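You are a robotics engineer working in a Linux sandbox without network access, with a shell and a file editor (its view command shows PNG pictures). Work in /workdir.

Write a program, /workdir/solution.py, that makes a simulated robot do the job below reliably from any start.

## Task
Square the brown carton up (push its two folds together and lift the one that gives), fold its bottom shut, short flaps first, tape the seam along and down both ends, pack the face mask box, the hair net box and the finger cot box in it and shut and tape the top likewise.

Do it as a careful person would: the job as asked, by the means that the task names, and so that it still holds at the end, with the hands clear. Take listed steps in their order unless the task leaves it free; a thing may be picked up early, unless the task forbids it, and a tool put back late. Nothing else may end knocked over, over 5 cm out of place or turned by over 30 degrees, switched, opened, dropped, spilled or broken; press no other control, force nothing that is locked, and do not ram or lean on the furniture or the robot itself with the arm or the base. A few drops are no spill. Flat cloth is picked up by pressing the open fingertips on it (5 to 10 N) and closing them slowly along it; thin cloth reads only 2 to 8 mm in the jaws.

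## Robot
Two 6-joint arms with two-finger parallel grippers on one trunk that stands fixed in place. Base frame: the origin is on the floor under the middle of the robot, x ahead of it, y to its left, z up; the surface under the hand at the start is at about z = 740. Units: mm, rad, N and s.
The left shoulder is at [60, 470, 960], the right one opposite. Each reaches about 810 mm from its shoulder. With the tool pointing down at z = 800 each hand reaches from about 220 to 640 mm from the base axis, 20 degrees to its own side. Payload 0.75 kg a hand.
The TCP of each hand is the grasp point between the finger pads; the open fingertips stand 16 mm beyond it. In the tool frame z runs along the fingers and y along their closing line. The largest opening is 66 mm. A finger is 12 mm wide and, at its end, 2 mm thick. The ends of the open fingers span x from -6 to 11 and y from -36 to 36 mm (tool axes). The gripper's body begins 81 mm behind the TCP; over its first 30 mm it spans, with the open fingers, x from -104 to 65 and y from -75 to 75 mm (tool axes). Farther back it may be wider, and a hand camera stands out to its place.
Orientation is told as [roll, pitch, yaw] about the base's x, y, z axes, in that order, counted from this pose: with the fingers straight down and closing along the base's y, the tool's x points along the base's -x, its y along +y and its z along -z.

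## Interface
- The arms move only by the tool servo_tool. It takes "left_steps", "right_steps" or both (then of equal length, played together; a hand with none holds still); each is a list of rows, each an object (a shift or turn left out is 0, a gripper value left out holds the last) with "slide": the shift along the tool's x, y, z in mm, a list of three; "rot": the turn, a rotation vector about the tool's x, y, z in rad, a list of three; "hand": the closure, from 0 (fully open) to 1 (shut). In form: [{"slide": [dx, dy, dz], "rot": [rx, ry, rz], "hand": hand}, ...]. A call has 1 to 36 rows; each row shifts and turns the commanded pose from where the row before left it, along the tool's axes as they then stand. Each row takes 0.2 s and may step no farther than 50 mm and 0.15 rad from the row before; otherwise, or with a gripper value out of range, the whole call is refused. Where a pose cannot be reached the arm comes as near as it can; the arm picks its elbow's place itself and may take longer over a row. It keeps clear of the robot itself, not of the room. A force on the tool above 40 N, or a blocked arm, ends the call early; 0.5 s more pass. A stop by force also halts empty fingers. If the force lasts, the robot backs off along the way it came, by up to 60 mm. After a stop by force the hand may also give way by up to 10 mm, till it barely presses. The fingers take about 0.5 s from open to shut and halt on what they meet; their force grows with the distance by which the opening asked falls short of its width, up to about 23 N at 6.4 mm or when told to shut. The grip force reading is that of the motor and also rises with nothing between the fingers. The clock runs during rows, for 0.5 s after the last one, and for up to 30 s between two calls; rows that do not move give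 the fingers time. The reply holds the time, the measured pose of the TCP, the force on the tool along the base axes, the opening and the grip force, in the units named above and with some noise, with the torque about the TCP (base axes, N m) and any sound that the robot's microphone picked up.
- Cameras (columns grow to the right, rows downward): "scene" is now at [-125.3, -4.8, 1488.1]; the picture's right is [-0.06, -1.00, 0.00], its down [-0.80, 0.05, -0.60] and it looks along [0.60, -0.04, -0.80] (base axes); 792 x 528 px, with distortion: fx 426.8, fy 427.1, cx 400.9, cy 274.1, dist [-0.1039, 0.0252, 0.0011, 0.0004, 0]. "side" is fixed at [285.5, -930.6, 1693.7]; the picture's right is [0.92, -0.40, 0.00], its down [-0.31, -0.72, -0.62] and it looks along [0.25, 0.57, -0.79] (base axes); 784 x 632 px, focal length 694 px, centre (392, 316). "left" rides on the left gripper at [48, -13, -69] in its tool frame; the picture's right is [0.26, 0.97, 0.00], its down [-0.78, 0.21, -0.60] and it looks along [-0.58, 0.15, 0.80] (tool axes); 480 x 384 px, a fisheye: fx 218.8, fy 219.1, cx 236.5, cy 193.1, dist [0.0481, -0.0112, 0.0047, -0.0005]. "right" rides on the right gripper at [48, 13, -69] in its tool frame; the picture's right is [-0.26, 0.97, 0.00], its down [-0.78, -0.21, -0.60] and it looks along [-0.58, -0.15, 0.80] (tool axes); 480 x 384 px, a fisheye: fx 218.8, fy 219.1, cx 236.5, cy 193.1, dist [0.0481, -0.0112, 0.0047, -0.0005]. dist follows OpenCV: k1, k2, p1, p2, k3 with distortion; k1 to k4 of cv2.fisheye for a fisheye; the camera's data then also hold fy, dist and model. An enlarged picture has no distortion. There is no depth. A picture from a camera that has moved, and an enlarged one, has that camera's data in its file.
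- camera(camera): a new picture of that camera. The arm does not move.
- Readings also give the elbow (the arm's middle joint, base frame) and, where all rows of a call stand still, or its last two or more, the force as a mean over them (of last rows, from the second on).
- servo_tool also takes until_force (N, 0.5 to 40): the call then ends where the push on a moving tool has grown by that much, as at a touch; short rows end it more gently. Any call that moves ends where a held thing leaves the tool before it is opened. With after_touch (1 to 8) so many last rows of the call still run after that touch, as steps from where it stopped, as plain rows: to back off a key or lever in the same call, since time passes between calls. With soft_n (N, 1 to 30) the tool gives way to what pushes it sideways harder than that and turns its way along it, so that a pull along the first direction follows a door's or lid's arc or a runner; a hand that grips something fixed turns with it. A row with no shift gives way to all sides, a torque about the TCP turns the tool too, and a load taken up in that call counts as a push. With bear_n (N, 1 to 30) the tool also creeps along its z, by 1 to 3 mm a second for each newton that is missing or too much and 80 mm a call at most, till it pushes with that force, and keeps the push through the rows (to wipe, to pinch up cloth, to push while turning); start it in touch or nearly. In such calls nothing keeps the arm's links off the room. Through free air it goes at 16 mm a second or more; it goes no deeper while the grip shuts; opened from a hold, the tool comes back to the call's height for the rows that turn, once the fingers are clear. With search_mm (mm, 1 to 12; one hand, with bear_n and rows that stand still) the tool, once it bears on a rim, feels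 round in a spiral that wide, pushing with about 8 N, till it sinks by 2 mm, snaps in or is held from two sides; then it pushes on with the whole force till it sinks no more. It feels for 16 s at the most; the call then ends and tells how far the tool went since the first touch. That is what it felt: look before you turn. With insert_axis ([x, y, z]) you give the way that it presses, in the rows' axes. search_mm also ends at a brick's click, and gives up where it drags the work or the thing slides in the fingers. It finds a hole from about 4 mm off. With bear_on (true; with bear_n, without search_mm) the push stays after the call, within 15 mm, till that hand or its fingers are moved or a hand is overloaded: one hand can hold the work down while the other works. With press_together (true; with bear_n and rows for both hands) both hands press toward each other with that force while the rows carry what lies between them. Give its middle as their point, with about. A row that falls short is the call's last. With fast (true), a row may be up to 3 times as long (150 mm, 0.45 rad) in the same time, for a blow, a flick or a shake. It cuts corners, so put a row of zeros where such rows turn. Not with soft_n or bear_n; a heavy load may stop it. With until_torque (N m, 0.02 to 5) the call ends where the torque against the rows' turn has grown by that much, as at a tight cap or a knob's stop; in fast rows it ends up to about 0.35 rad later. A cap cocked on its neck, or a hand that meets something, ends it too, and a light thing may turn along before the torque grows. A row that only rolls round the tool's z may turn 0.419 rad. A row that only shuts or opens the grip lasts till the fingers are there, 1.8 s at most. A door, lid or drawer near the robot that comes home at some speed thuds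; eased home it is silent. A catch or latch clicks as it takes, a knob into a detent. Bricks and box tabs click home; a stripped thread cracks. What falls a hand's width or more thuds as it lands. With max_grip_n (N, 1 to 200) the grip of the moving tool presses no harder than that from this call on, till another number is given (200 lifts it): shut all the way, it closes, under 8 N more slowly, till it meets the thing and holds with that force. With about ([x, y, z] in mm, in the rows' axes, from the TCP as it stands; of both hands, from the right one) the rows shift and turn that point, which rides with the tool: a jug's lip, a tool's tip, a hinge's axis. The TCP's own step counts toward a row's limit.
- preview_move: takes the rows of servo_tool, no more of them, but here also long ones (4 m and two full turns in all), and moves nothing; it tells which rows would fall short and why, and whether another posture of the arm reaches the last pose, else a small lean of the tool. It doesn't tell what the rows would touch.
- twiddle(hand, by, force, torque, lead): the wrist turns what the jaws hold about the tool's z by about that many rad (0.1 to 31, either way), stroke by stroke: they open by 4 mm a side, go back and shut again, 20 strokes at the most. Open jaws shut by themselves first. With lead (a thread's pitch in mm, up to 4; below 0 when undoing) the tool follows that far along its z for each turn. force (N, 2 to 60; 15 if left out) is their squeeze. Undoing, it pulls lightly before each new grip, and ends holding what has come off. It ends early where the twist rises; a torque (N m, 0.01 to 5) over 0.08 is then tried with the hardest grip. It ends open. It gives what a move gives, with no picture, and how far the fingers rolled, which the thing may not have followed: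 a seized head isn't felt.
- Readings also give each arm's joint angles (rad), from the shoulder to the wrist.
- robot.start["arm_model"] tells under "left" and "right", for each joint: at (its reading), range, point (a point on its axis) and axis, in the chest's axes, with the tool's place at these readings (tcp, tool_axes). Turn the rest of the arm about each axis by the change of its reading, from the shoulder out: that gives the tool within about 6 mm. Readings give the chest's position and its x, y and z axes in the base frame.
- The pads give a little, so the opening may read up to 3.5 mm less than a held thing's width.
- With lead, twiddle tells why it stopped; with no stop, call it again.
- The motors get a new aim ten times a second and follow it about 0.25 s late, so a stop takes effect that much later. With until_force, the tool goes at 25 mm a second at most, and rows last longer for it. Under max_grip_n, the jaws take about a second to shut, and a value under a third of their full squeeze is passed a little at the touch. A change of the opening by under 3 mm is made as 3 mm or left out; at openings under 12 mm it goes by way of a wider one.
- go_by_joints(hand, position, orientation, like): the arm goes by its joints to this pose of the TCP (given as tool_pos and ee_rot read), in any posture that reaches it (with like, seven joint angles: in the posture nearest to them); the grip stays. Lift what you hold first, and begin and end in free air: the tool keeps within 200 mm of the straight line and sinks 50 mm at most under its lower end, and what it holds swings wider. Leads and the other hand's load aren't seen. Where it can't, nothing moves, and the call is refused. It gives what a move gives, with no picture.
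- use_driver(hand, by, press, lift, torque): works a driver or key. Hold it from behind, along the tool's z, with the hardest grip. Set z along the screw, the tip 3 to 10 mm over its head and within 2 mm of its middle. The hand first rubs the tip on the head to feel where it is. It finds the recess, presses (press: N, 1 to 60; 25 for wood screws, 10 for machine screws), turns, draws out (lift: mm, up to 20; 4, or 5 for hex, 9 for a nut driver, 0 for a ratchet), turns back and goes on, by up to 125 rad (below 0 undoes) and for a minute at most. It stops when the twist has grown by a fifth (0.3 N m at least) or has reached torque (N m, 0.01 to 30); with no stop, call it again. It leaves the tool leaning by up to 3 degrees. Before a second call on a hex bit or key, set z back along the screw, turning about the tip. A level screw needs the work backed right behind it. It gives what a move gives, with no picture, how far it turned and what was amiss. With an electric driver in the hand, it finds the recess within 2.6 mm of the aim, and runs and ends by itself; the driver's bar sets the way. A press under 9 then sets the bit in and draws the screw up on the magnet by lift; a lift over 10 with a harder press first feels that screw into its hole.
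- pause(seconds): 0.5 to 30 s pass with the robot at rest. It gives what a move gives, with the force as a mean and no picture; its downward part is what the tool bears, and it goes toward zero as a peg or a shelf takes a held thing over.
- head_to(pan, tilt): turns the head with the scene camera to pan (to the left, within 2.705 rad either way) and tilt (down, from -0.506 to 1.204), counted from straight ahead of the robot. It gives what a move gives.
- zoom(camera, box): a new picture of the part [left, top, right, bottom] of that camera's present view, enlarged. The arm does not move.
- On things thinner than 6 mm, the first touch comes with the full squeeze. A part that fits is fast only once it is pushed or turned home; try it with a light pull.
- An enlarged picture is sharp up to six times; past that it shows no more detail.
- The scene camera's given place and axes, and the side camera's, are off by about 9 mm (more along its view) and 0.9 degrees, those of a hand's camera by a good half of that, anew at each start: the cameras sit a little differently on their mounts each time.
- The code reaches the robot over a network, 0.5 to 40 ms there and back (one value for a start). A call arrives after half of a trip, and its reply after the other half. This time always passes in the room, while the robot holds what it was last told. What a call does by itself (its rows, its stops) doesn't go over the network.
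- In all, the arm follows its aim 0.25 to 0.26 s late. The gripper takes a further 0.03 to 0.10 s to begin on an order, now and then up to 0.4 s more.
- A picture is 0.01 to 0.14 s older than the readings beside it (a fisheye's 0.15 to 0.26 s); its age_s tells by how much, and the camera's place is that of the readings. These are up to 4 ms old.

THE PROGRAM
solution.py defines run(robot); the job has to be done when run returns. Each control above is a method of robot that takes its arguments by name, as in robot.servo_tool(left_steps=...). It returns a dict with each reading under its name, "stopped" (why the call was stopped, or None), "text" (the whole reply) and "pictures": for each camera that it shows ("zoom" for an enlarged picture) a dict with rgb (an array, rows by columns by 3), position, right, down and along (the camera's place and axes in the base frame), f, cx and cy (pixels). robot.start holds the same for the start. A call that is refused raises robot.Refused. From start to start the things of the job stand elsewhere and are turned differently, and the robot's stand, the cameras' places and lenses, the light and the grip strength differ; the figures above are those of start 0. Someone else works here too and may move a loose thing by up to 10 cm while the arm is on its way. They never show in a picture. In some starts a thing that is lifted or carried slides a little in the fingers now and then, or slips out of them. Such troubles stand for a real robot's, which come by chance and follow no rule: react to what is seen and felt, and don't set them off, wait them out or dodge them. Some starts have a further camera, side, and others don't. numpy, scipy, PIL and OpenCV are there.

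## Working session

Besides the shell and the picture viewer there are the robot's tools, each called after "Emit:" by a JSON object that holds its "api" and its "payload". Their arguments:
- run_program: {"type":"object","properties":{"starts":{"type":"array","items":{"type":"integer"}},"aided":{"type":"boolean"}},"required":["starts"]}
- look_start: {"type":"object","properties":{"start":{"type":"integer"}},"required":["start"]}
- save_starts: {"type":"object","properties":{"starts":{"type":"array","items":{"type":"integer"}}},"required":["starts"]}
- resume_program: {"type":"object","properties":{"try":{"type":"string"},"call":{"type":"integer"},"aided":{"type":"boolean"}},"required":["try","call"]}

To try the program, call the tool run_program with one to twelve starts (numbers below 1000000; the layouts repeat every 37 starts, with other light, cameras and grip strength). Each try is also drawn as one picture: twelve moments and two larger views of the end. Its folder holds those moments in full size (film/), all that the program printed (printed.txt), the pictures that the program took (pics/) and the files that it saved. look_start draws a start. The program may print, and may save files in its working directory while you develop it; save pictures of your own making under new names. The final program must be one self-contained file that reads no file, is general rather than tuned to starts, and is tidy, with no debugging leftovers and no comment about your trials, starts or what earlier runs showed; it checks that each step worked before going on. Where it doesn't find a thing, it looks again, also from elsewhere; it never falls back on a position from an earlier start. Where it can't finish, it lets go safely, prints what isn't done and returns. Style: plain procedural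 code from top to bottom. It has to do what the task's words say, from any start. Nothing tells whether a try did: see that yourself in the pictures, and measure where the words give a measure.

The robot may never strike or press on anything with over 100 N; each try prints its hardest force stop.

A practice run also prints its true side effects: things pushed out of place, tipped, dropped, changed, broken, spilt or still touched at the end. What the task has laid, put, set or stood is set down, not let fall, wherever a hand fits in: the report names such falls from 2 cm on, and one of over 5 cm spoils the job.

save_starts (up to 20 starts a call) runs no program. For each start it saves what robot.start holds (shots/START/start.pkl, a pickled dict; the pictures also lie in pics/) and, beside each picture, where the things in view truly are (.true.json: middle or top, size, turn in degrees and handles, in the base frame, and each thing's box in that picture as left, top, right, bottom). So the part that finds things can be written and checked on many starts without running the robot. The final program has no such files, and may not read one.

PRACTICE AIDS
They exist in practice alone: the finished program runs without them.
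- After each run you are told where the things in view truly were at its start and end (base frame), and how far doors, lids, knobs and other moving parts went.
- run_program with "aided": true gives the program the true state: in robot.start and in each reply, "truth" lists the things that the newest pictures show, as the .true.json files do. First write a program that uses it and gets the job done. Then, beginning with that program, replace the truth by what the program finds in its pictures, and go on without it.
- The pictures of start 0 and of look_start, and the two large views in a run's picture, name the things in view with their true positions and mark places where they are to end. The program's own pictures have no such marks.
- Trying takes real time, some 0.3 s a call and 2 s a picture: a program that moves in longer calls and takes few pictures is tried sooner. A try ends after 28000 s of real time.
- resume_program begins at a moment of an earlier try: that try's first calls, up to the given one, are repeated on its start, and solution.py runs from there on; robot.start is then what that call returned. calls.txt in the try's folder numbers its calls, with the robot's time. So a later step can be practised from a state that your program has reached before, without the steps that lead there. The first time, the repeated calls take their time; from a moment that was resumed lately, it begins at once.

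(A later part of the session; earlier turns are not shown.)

```bash
cd /workdir; cat dev/base.py
```

```text
import math
import numpy as np
import cv2
from scipy.spatial.transform import Rotation
from scipy.optimize import least_squares
from scipy.sparse.csgraph import shortest_path

S = {}
HANDS = ('left', 'right')
SIDE = {'left': 1.0, 'right': -1.0}
DOWN = np.diag([-1.0, 1.0, -1.0])
X, Y, Z = np.eye(3)
TABLE = 740.0
LIMITS = np.array([[-3.054, 3.054], [-1.815, 1.221], [0.035, 2.82], [-3.054, 3.054], [-1.832, 2.199], [-3.054, 3.054]])
GIVE = np.array([0.0, 2.6, 3.0, 12.0, 11.0, 12.0]) / 1000
SOFT = np.array([11.5, 3.5, 5.0, 12.0, 10.0, 20.0]) / 1000
DRAG = np.array([1.5, 6.0, 5.0, 1.5, 1.5, 3.0]) / 1000


class Failed(Exception):
    pass


# ---------------------------------------------------------------- geometry

def vec(*a):
    return np.array(a, float)


def cos(deg):
    return math.cos(math.radians(deg))


def sin(deg):
    return math.sin(math.radians(deg))


def heading(deg):
    return vec(cos(deg), sin(deg), 0)


def azimuth(v):
    return math.degrees(math.atan2(v[1], v[0]))


def unit(v):
    v = np.asarray(v, float)
    return v / np.linalg.norm(v)


def rotm(v):
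    return cv2.Rodrigues(np.asarray(v, float))[0]


def rotv(R):
    return Rotation.from_matrix(R).as_rotvec()


def turn(axis, deg):
    return rotm(unit(axis) * math.radians(deg))


def frame(z, y=None, x=None):
    """Tool axes with the fingers along z, and y or x as near to the given direction as can be."""
    z = unit(z)
    x = unit(np.cross(y, z)) if y is not None else unit(x - z * np.dot(x, z))
    return np.column_stack([x, np.cross(z, x), z])


def lean(n, deg):
    """Tool axes leaning back toward the level direction n, with the jaws closing across it and the camera below."""
    return frame(-n * sin(deg) - Z * cos(deg), x=n * cos(deg) - Z * sin(deg))


def shifted(pose, d):
    return pose[0] + d, pose[1]


def backed(pose, mm):
    return shifted(pose, -pose[1][:, 2] * mm)


def homeward(hand, p):
    """The level direction from p to a shoulder."""
    return unit(vec(60 - p[0], 470 * SIDE[hand] - p[1], 0))


def reaching(hand, p, deg):
    """The pose with the fingertips at p and the hand leaning back toward its shoulder."""
    return tip(p, lean(homeward(hand, p), deg))


def in_line(hand, p, y):
    """The pose with the fingertips at p, closing along y, and in the arm's upright plane, so that the forearm need not roll."""
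    at = p, None
    for _ in range(2):
        z = np.cross(y, np.cross(Z, homeward(hand, at[0])))
        at = tip(p, frame(-z * np.sign(z[2]), y=y))
    return at


def slab(centre, axes, half):
    """A block: its middle, its three axes as rows and its half sizes."""
    return np.asarray(centre, float), np.asarray(axes, float), np.asarray(half, float)


def upright(centre, d, half):
    return slab(centre, [d, np.cross(Z, d), Z], half)


def between(a, b, t):
    return a[0] + (b[0] - a[0]) * t, a[1] @ rotm(rotv(a[1].T @ b[1]) * t)


def rows_needed(a, b, step, spin):
    return max(1, math.ceil(max(np.linalg.norm(b[0] - a[0]) / step, np.linalg.norm(rotv(a[1].T @ b[1])) / spin) - 1e-6))


def tip(p, R, off=(2.5, 0, 16)):
    """The pose that puts a point of the tool, by default the fingertips' middle, at p."""
    return np.asarray(p, float) - R @ np.array(off, float), R


# ---------------------------------------------------------------- the arms' kinematics

def arm_points(hand, q):
    """Shoulder, elbow, wrist, TCP, tool axes and joint axes for six joint angles."""
    s = -SIDE[hand]
    shoulder = vec(60, 470 * SIDE[hand], 960)
    upper = rotm(Z * s * q[0]) @ rotm(Y * q[1])
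    elbow = shoulder + upper @ vec(59.55, 0, 300)
    fore = upper @ rotm(Y * (q[2] - math.pi / 2))
    wrist = elbow + fore[:, 0] * 300
    bent = fore @ rotm(X * s * q[3]) @ rotm(Y * q[4])
    R = bent @ rotm(X * s * q[5])
    tool = np.column_stack([-R[:, 2], R[:, 1], R[:, 0]])
    axes = np.array([Z * s, upper[:, 1], upper[:, 1], fore[:, 0] * s, bent[:, 1], bent[:, 0] * s])
    return shoulder, elbow, wrist, wrist + 199.8 * tool[:, 2], tool, axes


def tool_at(hand, q):
    return arm_points(hand, q)[3:5]


def arm_joints(hand, p, R, like=None):
    """Joint angles for a pose, with the elbow up and the wrist nearest to like; None if out of reach."""
    s = -SIDE[hand]
    w = p - 199.8 * R[:, 2] - vec(60, 470 * SIDE[hand], 960)
    az, r = math.atan2(w[1], w[0]), math.hypot(w[0], w[1])
    d, a = np.linalg.norm(w), 305.85
    if not 60 < d < a + 300:
        return None
    q1 = math.atan2(r, w[2]) - math.acos((a * a + d * d - 300 ** 2) / (2 * a * d)) - 0.19595
    q2 = math.pi - math.acos((a * a + 300 ** 2 - d * d) / (2 * a * 300)) + 0.19595
    M = (rotm(Z * az) @ rotm(Y * (q1 + q2 - math.pi / 2))).T @ np.column_stack([R[:, 2], R[:, 1], -R[:, 0]])
    q4 = math.acos(np.clip(M[0, 0], -1, 1))
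    both = [vec(s * az, q1, q2, s * math.atan2(k * M[1, 0], -k * M[2, 0]), k * q4, s * math.atan2(k * M[0, 1], k * M[0, 2])) for k in (1, -1)]
    q = both[0] if like is None else min(both, key=lambda q: np.abs(q - like).sum())
    if like is not None and q4 < 0.03 and abs(like[4]) < 1:
        q[3:] = like[3], q[4] * math.cos(q[3] - like[3]), like[5] + (q[3] + q[5] - like[3] - like[5] + math.pi) % (2 * math.pi) - math.pi
    return q


def margin(q):
    """How far, in rad, the joints are from their limits and the arm from its full stretch."""
    return -9.0 if q is None else min((q - LIMITS[:, 0]).min(), (LIMITS[:, 1] - q).min(), q[2] - 0.25)


def in_reach(hand, pose):
    """The pose, leant toward the shoulder about the tool's working point, by 15 degrees at most, if the arm needs that to get there."""
    p, R = pose
    point = p + R @ S['point'][hand]
    for _ in range(50):
        q = arm_joints(hand, p, R)
        if q is not None and q[2] > 0.48 and q[1] < 1.16:
            break
        M = turn(np.cross(p - 199.8 * R[:, 2] - point, vec(60, 470 * SIDE[hand], 960) - point), 0.3)
        p, R = point + M @ (p - point), M @ R
    return p, R


def easy(hand, pose):
    """The joint angles for a pose with the least twist in the wrist."""
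    both = [arm_joints(hand, *in_reach(hand, pose), vec(0, 0, 0, 0, k * 9, 0)) for k in (1, -1)]
    if both[0] is None:
        raise Failed('the %s hand cannot reach %s' % (hand, np.round(pose[0])))
    return min(both, key=lambda q: abs(q[3]) + abs(q[5]) + 9 * (margin(q) < 0))


def slack(hand, poses):
    """The least margin along a row of poses, also from a straight wrist, and the joint angles, for the better wrist posture."""
    best, poses = (-9.0, []), [in_reach(hand, pose) for pose in poses]
    for k in (9, -9):
        way = [vec(0, 0, 0, 0, k, 0)]
        for pose in poses:
            way.append(arm_joints(hand, *pose, way[-1]))
            if way[-1] is None:
                return best
        way = np.unwrap(way[1:], axis=0)
        least = min(min(margin(q), abs(q[4])) for q in way)
        if least > best[0]:
            best = (least, way)
    return best


def sag(hand, q):
    """How far the soft joints give under the weight of the arm and its load."""
    shoulder, elbow, wrist, p, R, axes = arm_points(hand, q)
    mass, centre = S['load'][hand]
    weights = [(0.8, shoulder * 0.3 + elbow * 0.7, 1), (0.73, elbow * 0.45 + wrist * 0.55, 2), (0.12, wrist + R[:, 2] * 45, 4),
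               (0.6, p + R @ vec(-10, 0, -100), 5), (mass, p + R @ centre, 5)]
    torque = np.zeros(6)
    for m, c, last in weights:
        arms = c - np.array([shoulder, shoulder, elbow, wrist, wrist, wrist])
        torque[:last + 1] += (m * 0.00981 * (arms[:, 0] * axes[:, 1] - arms[:, 1] * axes[:, 0]))[:last + 1]
    return GIVE * torque


def strain(hand, q, push):
    """How far beyond its place the arm must be aimed for the fingertips to push with a force."""
    shoulder, elbow, wrist, p, R, axes = arm_points(hand, q)
    arms = p + R @ S['point'][hand] - np.array([shoulder, shoulder, elbow, wrist, wrist, wrist])
    return SOFT * (np.cross(arms, push) * axes).sum(1) / 1000


# ---------------------------------------------------------------- readings and motion

def take(reply):
    if 'left_tool_pos' in reply:
        S['last'] = reply
    S['heard'] += reply.get('heard', '').split(', ')
    log_reply(reply)
    return reply


def read_pose(hand):
    r = S['last']
    return np.array(r[hand + '_tool_pos'], float), Rotation.from_euler('xyz', r[hand + '_ee_rot']).as_matrix() @ DOWN


def joints(hand):
    """The true joint angles: the readings with their calibrated offsets."""
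    return np.delete(np.array(S['last'][hand + '_joint angles'], float), 2) + S['bias'][hand]


def pose(hand):
    return tool_at(hand, joints(hand))


def force(hand):
    return np.array(S['last'][hand + '_wrist_force'], float)


def width(hand):
    return S['last'][hand + '_grip_width']


def aim(hand):
    return tool_at(hand, S['q'][hand])


def resync(hand):
    """Takes the arm's present place as its aim, as the servo does after a stop."""
    S['q'][hand], S['sent'][hand], S['lead'][hand], S['push'][hand] = joints(hand), read_pose(hand), np.zeros(6), np.zeros(3)


def begin(robot):
    S.update(robot=robot, last=robot.start, heard=[], things=dict(FIXED), loose=set(), scene=np.zeros(6))
    for key in ('q', 'sent', 'lead', 'push', 'bias', 'mount', 'load', 'point', 'held', 'white', 'place'):
        S[key] = {}
    for h in HANDS:
        S['bias'][h], S['mount'][h] = np.zeros(6), np.zeros(6)
        unload(h)
        resync(h)


def unload(hand):
    S['load'][hand], S['point'][hand], S['held'][hand] = (0.0, np.zeros(3)), Z * 16, np.zeros((0, 4))


def jump(hand, q):
    """Goes by the joints to true joint angles, which also ties the servo's aim to ours."""
    order = q - S['bias'][hand] - sag(hand, q)
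    p, R = tool_at(hand, order)
    rpy = Rotation.from_matrix(R @ DOWN).as_euler('xyz')
    S['q'][hand], S['sent'][hand], S['lead'][hand], S['loose'] = q, (p, R), np.zeros(6), S['loose'] - {hand}
    take(S['robot'].go_by_joints(hand=hand, position=p.tolist(), orientation=rpy.tolist(), like=np.insert(order, 2, 0).tolist()))


def halt(why):
    for h in HANDS:
        resync(h)
    raise Failed('a move was stopped: %s' % why)


def drive(ways, grip=None, push=None, **options):
    """Plays equally long lists of true joint angles, allowing for offsets, sag and friction."""
    orders = {}
    for h, way in ways.items():
        orders[h] = [S['sent'][h]]
        pushes = np.linspace(S['push'][h], (push or {}).get(h, S['push'][h]), len(way) + 1)[1:]
        for q, S['push'][h] in zip(way, pushes):
            change = q - S['q'][h]
            limit = np.maximum(DRAG, np.abs(S['lead'][h]) - 0.2 * np.abs(change).max())
            S['lead'][h], S['q'][h] = np.clip(S['lead'][h] + 2 * change, -limit, limit), q
            orders[h].append(tool_at(h, q - S['bias'][h] - sag(h, q) + strain(h, q, S['push'][h]) + S['lead'][h]))
    rows = {h: [] for h in ways}
    for k in range(len(next(iter(ways.values())))):
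        n = max(rows_needed(o[k], o[k + 1], 49, 0.148) for o in orders.values())
        for h, o in orders.items():
            for i in range(n):
                (p, R), (p2, R2) = between(o[k], o[k + 1], i / n), between(o[k], o[k + 1], (i + 1) / n)
                rows[h].append({'slide': (R.T @ (p2 - p)).tolist(), 'rot': rotv(R.T @ R2).tolist()})
    for h in ways:
        S['sent'][h] = orders[h][-1]
        if grip and h in grip:
            rows[h][0]['hand'] = float(np.clip(1 - grip[h] / 66, 0, 1))
    total = len(next(iter(rows.values())))
    size = math.ceil(total / math.ceil(total / 36))
    for first in range(0, total, size):
        reply = take(S['robot'].servo_tool(**{h + '_steps': r[first:first + size] for h, r in rows.items()}, **options))
        if reply['stopped']:
            halt(reply['stopped'])
        S['loose'] |= {h for h in ways if h + ' hand out of reach' in reply['text']}
    if any(rows_needed(read_pose(h), S['sent'][h], 110, 0.4) > 1 for h in ways):
        halt('an arm fell short')
    for h in ways:
        if abs(joints(h)[3] - S['q'][h][3]) > 1.6:
            S['q'][h] = arm_joints(h, *aim(h), joints(h))


def move(left=None, right=None, step=35, spin=0.13, rest=0, **options):
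    """Takes the hands along straight lines through lists of poses (p, R), in step with each other."""
    goals = {h: [in_reach(h, p) for p in w] for h, w in (('left', left), ('right', right)) if w is not None}
    at = {h: aim(h) for h in goals}
    ways = {h: [S['q'][h]] for h in goals}
    for k in range(max(len(w) for w in goals.values())):
        to = {h: w[min(k, len(w) - 1)] for h, w in goals.items()}
        n = max(rows_needed(at[h], to[h], step, spin) for h in goals)
        for h in goals:
            for i in range(n):
                q = arm_joints(h, *between(at[h], to[h], (i + 1) / n), ways[h][-1])
                if margin(q) < 0 or abs(q[5] - ways[h][-1][5]) > 4:
                    raise Failed('the %s hand cannot reach %s' % (h, np.round(to[h][0])) + ' %s %s' % (ways[h][-1].round(2), q))
                ways[h].append(q)
        at = to
    drive({h: w[1:] + w[-1:] * rest for h, w in ways.items()}, **options)


def go(hand, *poses, grip=None, push=None, **options):
    move(**{hand: poses}, grip=None if grip is None else {hand: grip}, push=None if push is None else {hand: push}, **options)


def glide(left=None, right=None, pace=0.09, rest=0, **options):
    """Takes the arms along straight lines in joint space through lists of joint angles."""
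    goals = {h: list(w) for h, w in (('left', left), ('right', right)) if w is not None}
    ways = {h: [S['q'][h]] for h in goals}
    for k in range(max(len(w) for w in goals.values())):
        legs = {h: (ways[h][-1], w[min(k, len(w) - 1)]) for h, w in goals.items()}
        n = max(1, math.ceil(max(np.abs((b - a) * vec(1, 1, 1, 0.7, 0.8, 0.7)).max() for a, b in legs.values()) / pace))
        for h, (a, b) in legs.items():
            ways[h] += [a + (b - a) * (i + 1) / n for i in range(n)]
    drive({h: w[1:] + w[-1:] * rest for h, w in ways.items()}, **options)


def jaws(hand, opening, **options):
    drive({hand: [S['q'][hand]]}, grip={hand: opening}, **options)


def settle(*hands, within=1.5):
    """Nudges free hands till they rest where they are aimed."""
    for _ in range(4):
        off = [h for h in hands if np.linalg.norm(pose(h)[0] - aim(h)[0]) > within]
        if not off:
            return
        for h in off:
            S['lead'][h] = np.clip(S['lead'][h] + np.clip(arm_joints(h, *aim(h), joints(h)) - joints(h), -0.02, 0.02) * 0.9, -0.035, 0.035)
        drive({h: [S['q'][h]] * 2 for h in off})


# ---------------------------------------------------------------- free ways

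FIXED = {'table': upright((500, 0, TABLE - 100), X, (900, 1500, 100)), 'stand': upright((-100, 0, 700), X, (245, 700, 165)),
         'mast': upright((-200, 0, 1200), X, (150, 90, 500)), 'back': upright((900, -300, 800), X, (190, 700, 170))}
FINGER = vec((2.5, 1, 11, 6), (2.5, 5, -4, 10), (2, 11, -30, 19), (2, 6, -58, 24))
GRIPPER = vec(*[(0, y, -93, 21) for y in (-57, -20, 20, 57)], (-52, 0, -120, 27), (-90, 0, -120, 27), (46, -13, -86, 21), (46, 13, -86, 21),
              (0, 0, -135, 35), (0, 0, -170, 35))


def balls(hand, q, opening=None, held=True):
    """Rows of x, y, z and radius that cover an arm, its gripper and what it holds."""
    shoulder, elbow, wrist, p, R, _ = arm_points(hand, q)
    finger = FINGER + vec(0, (width(hand) if opening is None else opening) / 2, 0, 0)
    tool = np.vstack([finger, finger * vec(1, -1, 1, 1), GRIPPER, S['held'][hand][:None if held else 0]])
    tool[:, :3] = p + tool[:, :3] @ R.T
    fore = np.linspace(np.r_[wrist, 36], np.r_[elbow, 45], 7)
    return np.vstack([tool, fore, np.linspace(np.r_[shoulder * 0.4 + elbow * 0.6, 50], np.r_[shoulder - Z * 10, 65], 3)])


def gap_to(B, blocks):
    """The least distance between balls and blocks."""
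    C, A, H = (np.array(v) for v in zip(*blocks))
    out = np.abs(np.einsum('mij,nmj->nmi', A, B[:, None, :3] - C)) - H
    return (np.linalg.norm(np.maximum(out, 0), axis=2) + np.minimum(out.max(2), 0) - B[:, 3:]).min()


def gap_between(A, B):
    return (np.linalg.norm(A[:, None, :3] - B[:, :3], axis=2) - A[:, 3:] - B[:, 3]).min()


def clearance(B, there):
    """How far an arm's balls are from the things, from the other arm's balls, and its hand from its own shoulder."""
    return min(gap_to(B[:-2], list(S['things'].values())), gap_between(B, there), gap_between(B[:-10], B[-3:]))


def ease(hand, poses, opening=60, ignore=('carton', 'table')):
    """How comfortably an arm passes through poses, from 0 (at a joint's limit, or touching something) to 1; and its first joint angles."""
    least, way = slack(hand, poses)
    if least < 0:
        return least, None
    blocks = [block for name, block in S['things'].items() if name not in ignore]
    return min(1, least / 0.2, (gap_to(np.vstack([balls(hand, q, opening)[:-3] for q in way]), blocks) + 8) / 28), way[0]


def free_way(hand, goal):
    """Joint angles through which the arm gets to its goal clear of the things and of the other arm."""
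    other = HANDS[hand == 'left']
    there, rng = balls(other, S['q'][other]), np.random.default_rng(0)
    ends = [S['q'][hand], goal]
    end_balls = [balls(hand, q) for q in ends]
    end_gaps = [clearance(B, there) for B in end_balls]

    def free(q):
        B = balls(hand, q)
        return clearance(B, there) > min([30] + [g - 3 + 0.15 * np.abs(B - E).max() for g, E in zip(end_gaps, end_balls)])

    nodes = list(ends)
    for q in ends:
        for back, up in ((60, 0), (0, 60), (120, 30), (60, 120), (0, 200), (140, 140)):
            nodes.append(arm_joints(hand, *shifted(backed(tool_at(hand, q), back), Z * up), q))
    for spread in (0, 0.25, 0.5, 0.8):
        nodes += [ends[0] + (goal - ends[0]) * rng.random() + (rng.normal(0, 1, 6) - vec(0, 1, 0, 0, 0, 0)) * spread for _ in range(40 * bool(spread))]
        nodes = ends + [q for q in nodes[2:] if margin(q) > 0 and free(q)]
        cost = np.linalg.norm((np.array(nodes)[:, None] - nodes) * vec(1, 1, 1, 0.5, 0.6, 0.4), axis=2) + 0.15
        passed = set()
        for _ in range(300):
            before = shortest_path(cost, indices=0, return_predecessors=True)[1]
            if before[1] < 0:
                break
            way = [1]
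            while way[0]:
                way.insert(0, before[way[0]])
            for i, j in set(zip(way, way[1:])) - passed:
                between_them = np.linspace(nodes[i], nodes[j], int(np.abs(nodes[i] - nodes[j]).max() / 0.04) + 3)[1:-1]
                if not all(free(q) for q in rng.permutation(between_them)):
                    cost[i, j] = cost[j, i] = 0
                    break
                passed.add((i, j))
            else:
                return [nodes[i] for i in way[1:]]
    raise Failed('no free way for the %s arm' % hand)


def travel(hand, to, grip=None, pace=0.1, rest=0):
    """Takes a hand through free air to a pose or to joint angles."""
    goal = easy(hand, to) if isinstance(to, tuple) else to
    glide(**{hand: free_way(hand, goal)}, pace=pace, rest=rest, grip=None if grip is None else {hand: grip}, push={hand: np.zeros(3)})
    if np.abs(joints(hand) - goal).max() > 0.25 or hand in S['loose']:
        jump(hand, goal)


def park(*hands):
    """Takes hands to the side, out of the scene camera's view."""
    for h in hands:
        goal = easy(h, reaching(h, vec(340, 560 * SIDE[h], 1060), 0))
        if np.abs(goal - S['q'][h]).max() > 0.15:
            travel(h, goal, pace=0.12)
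```

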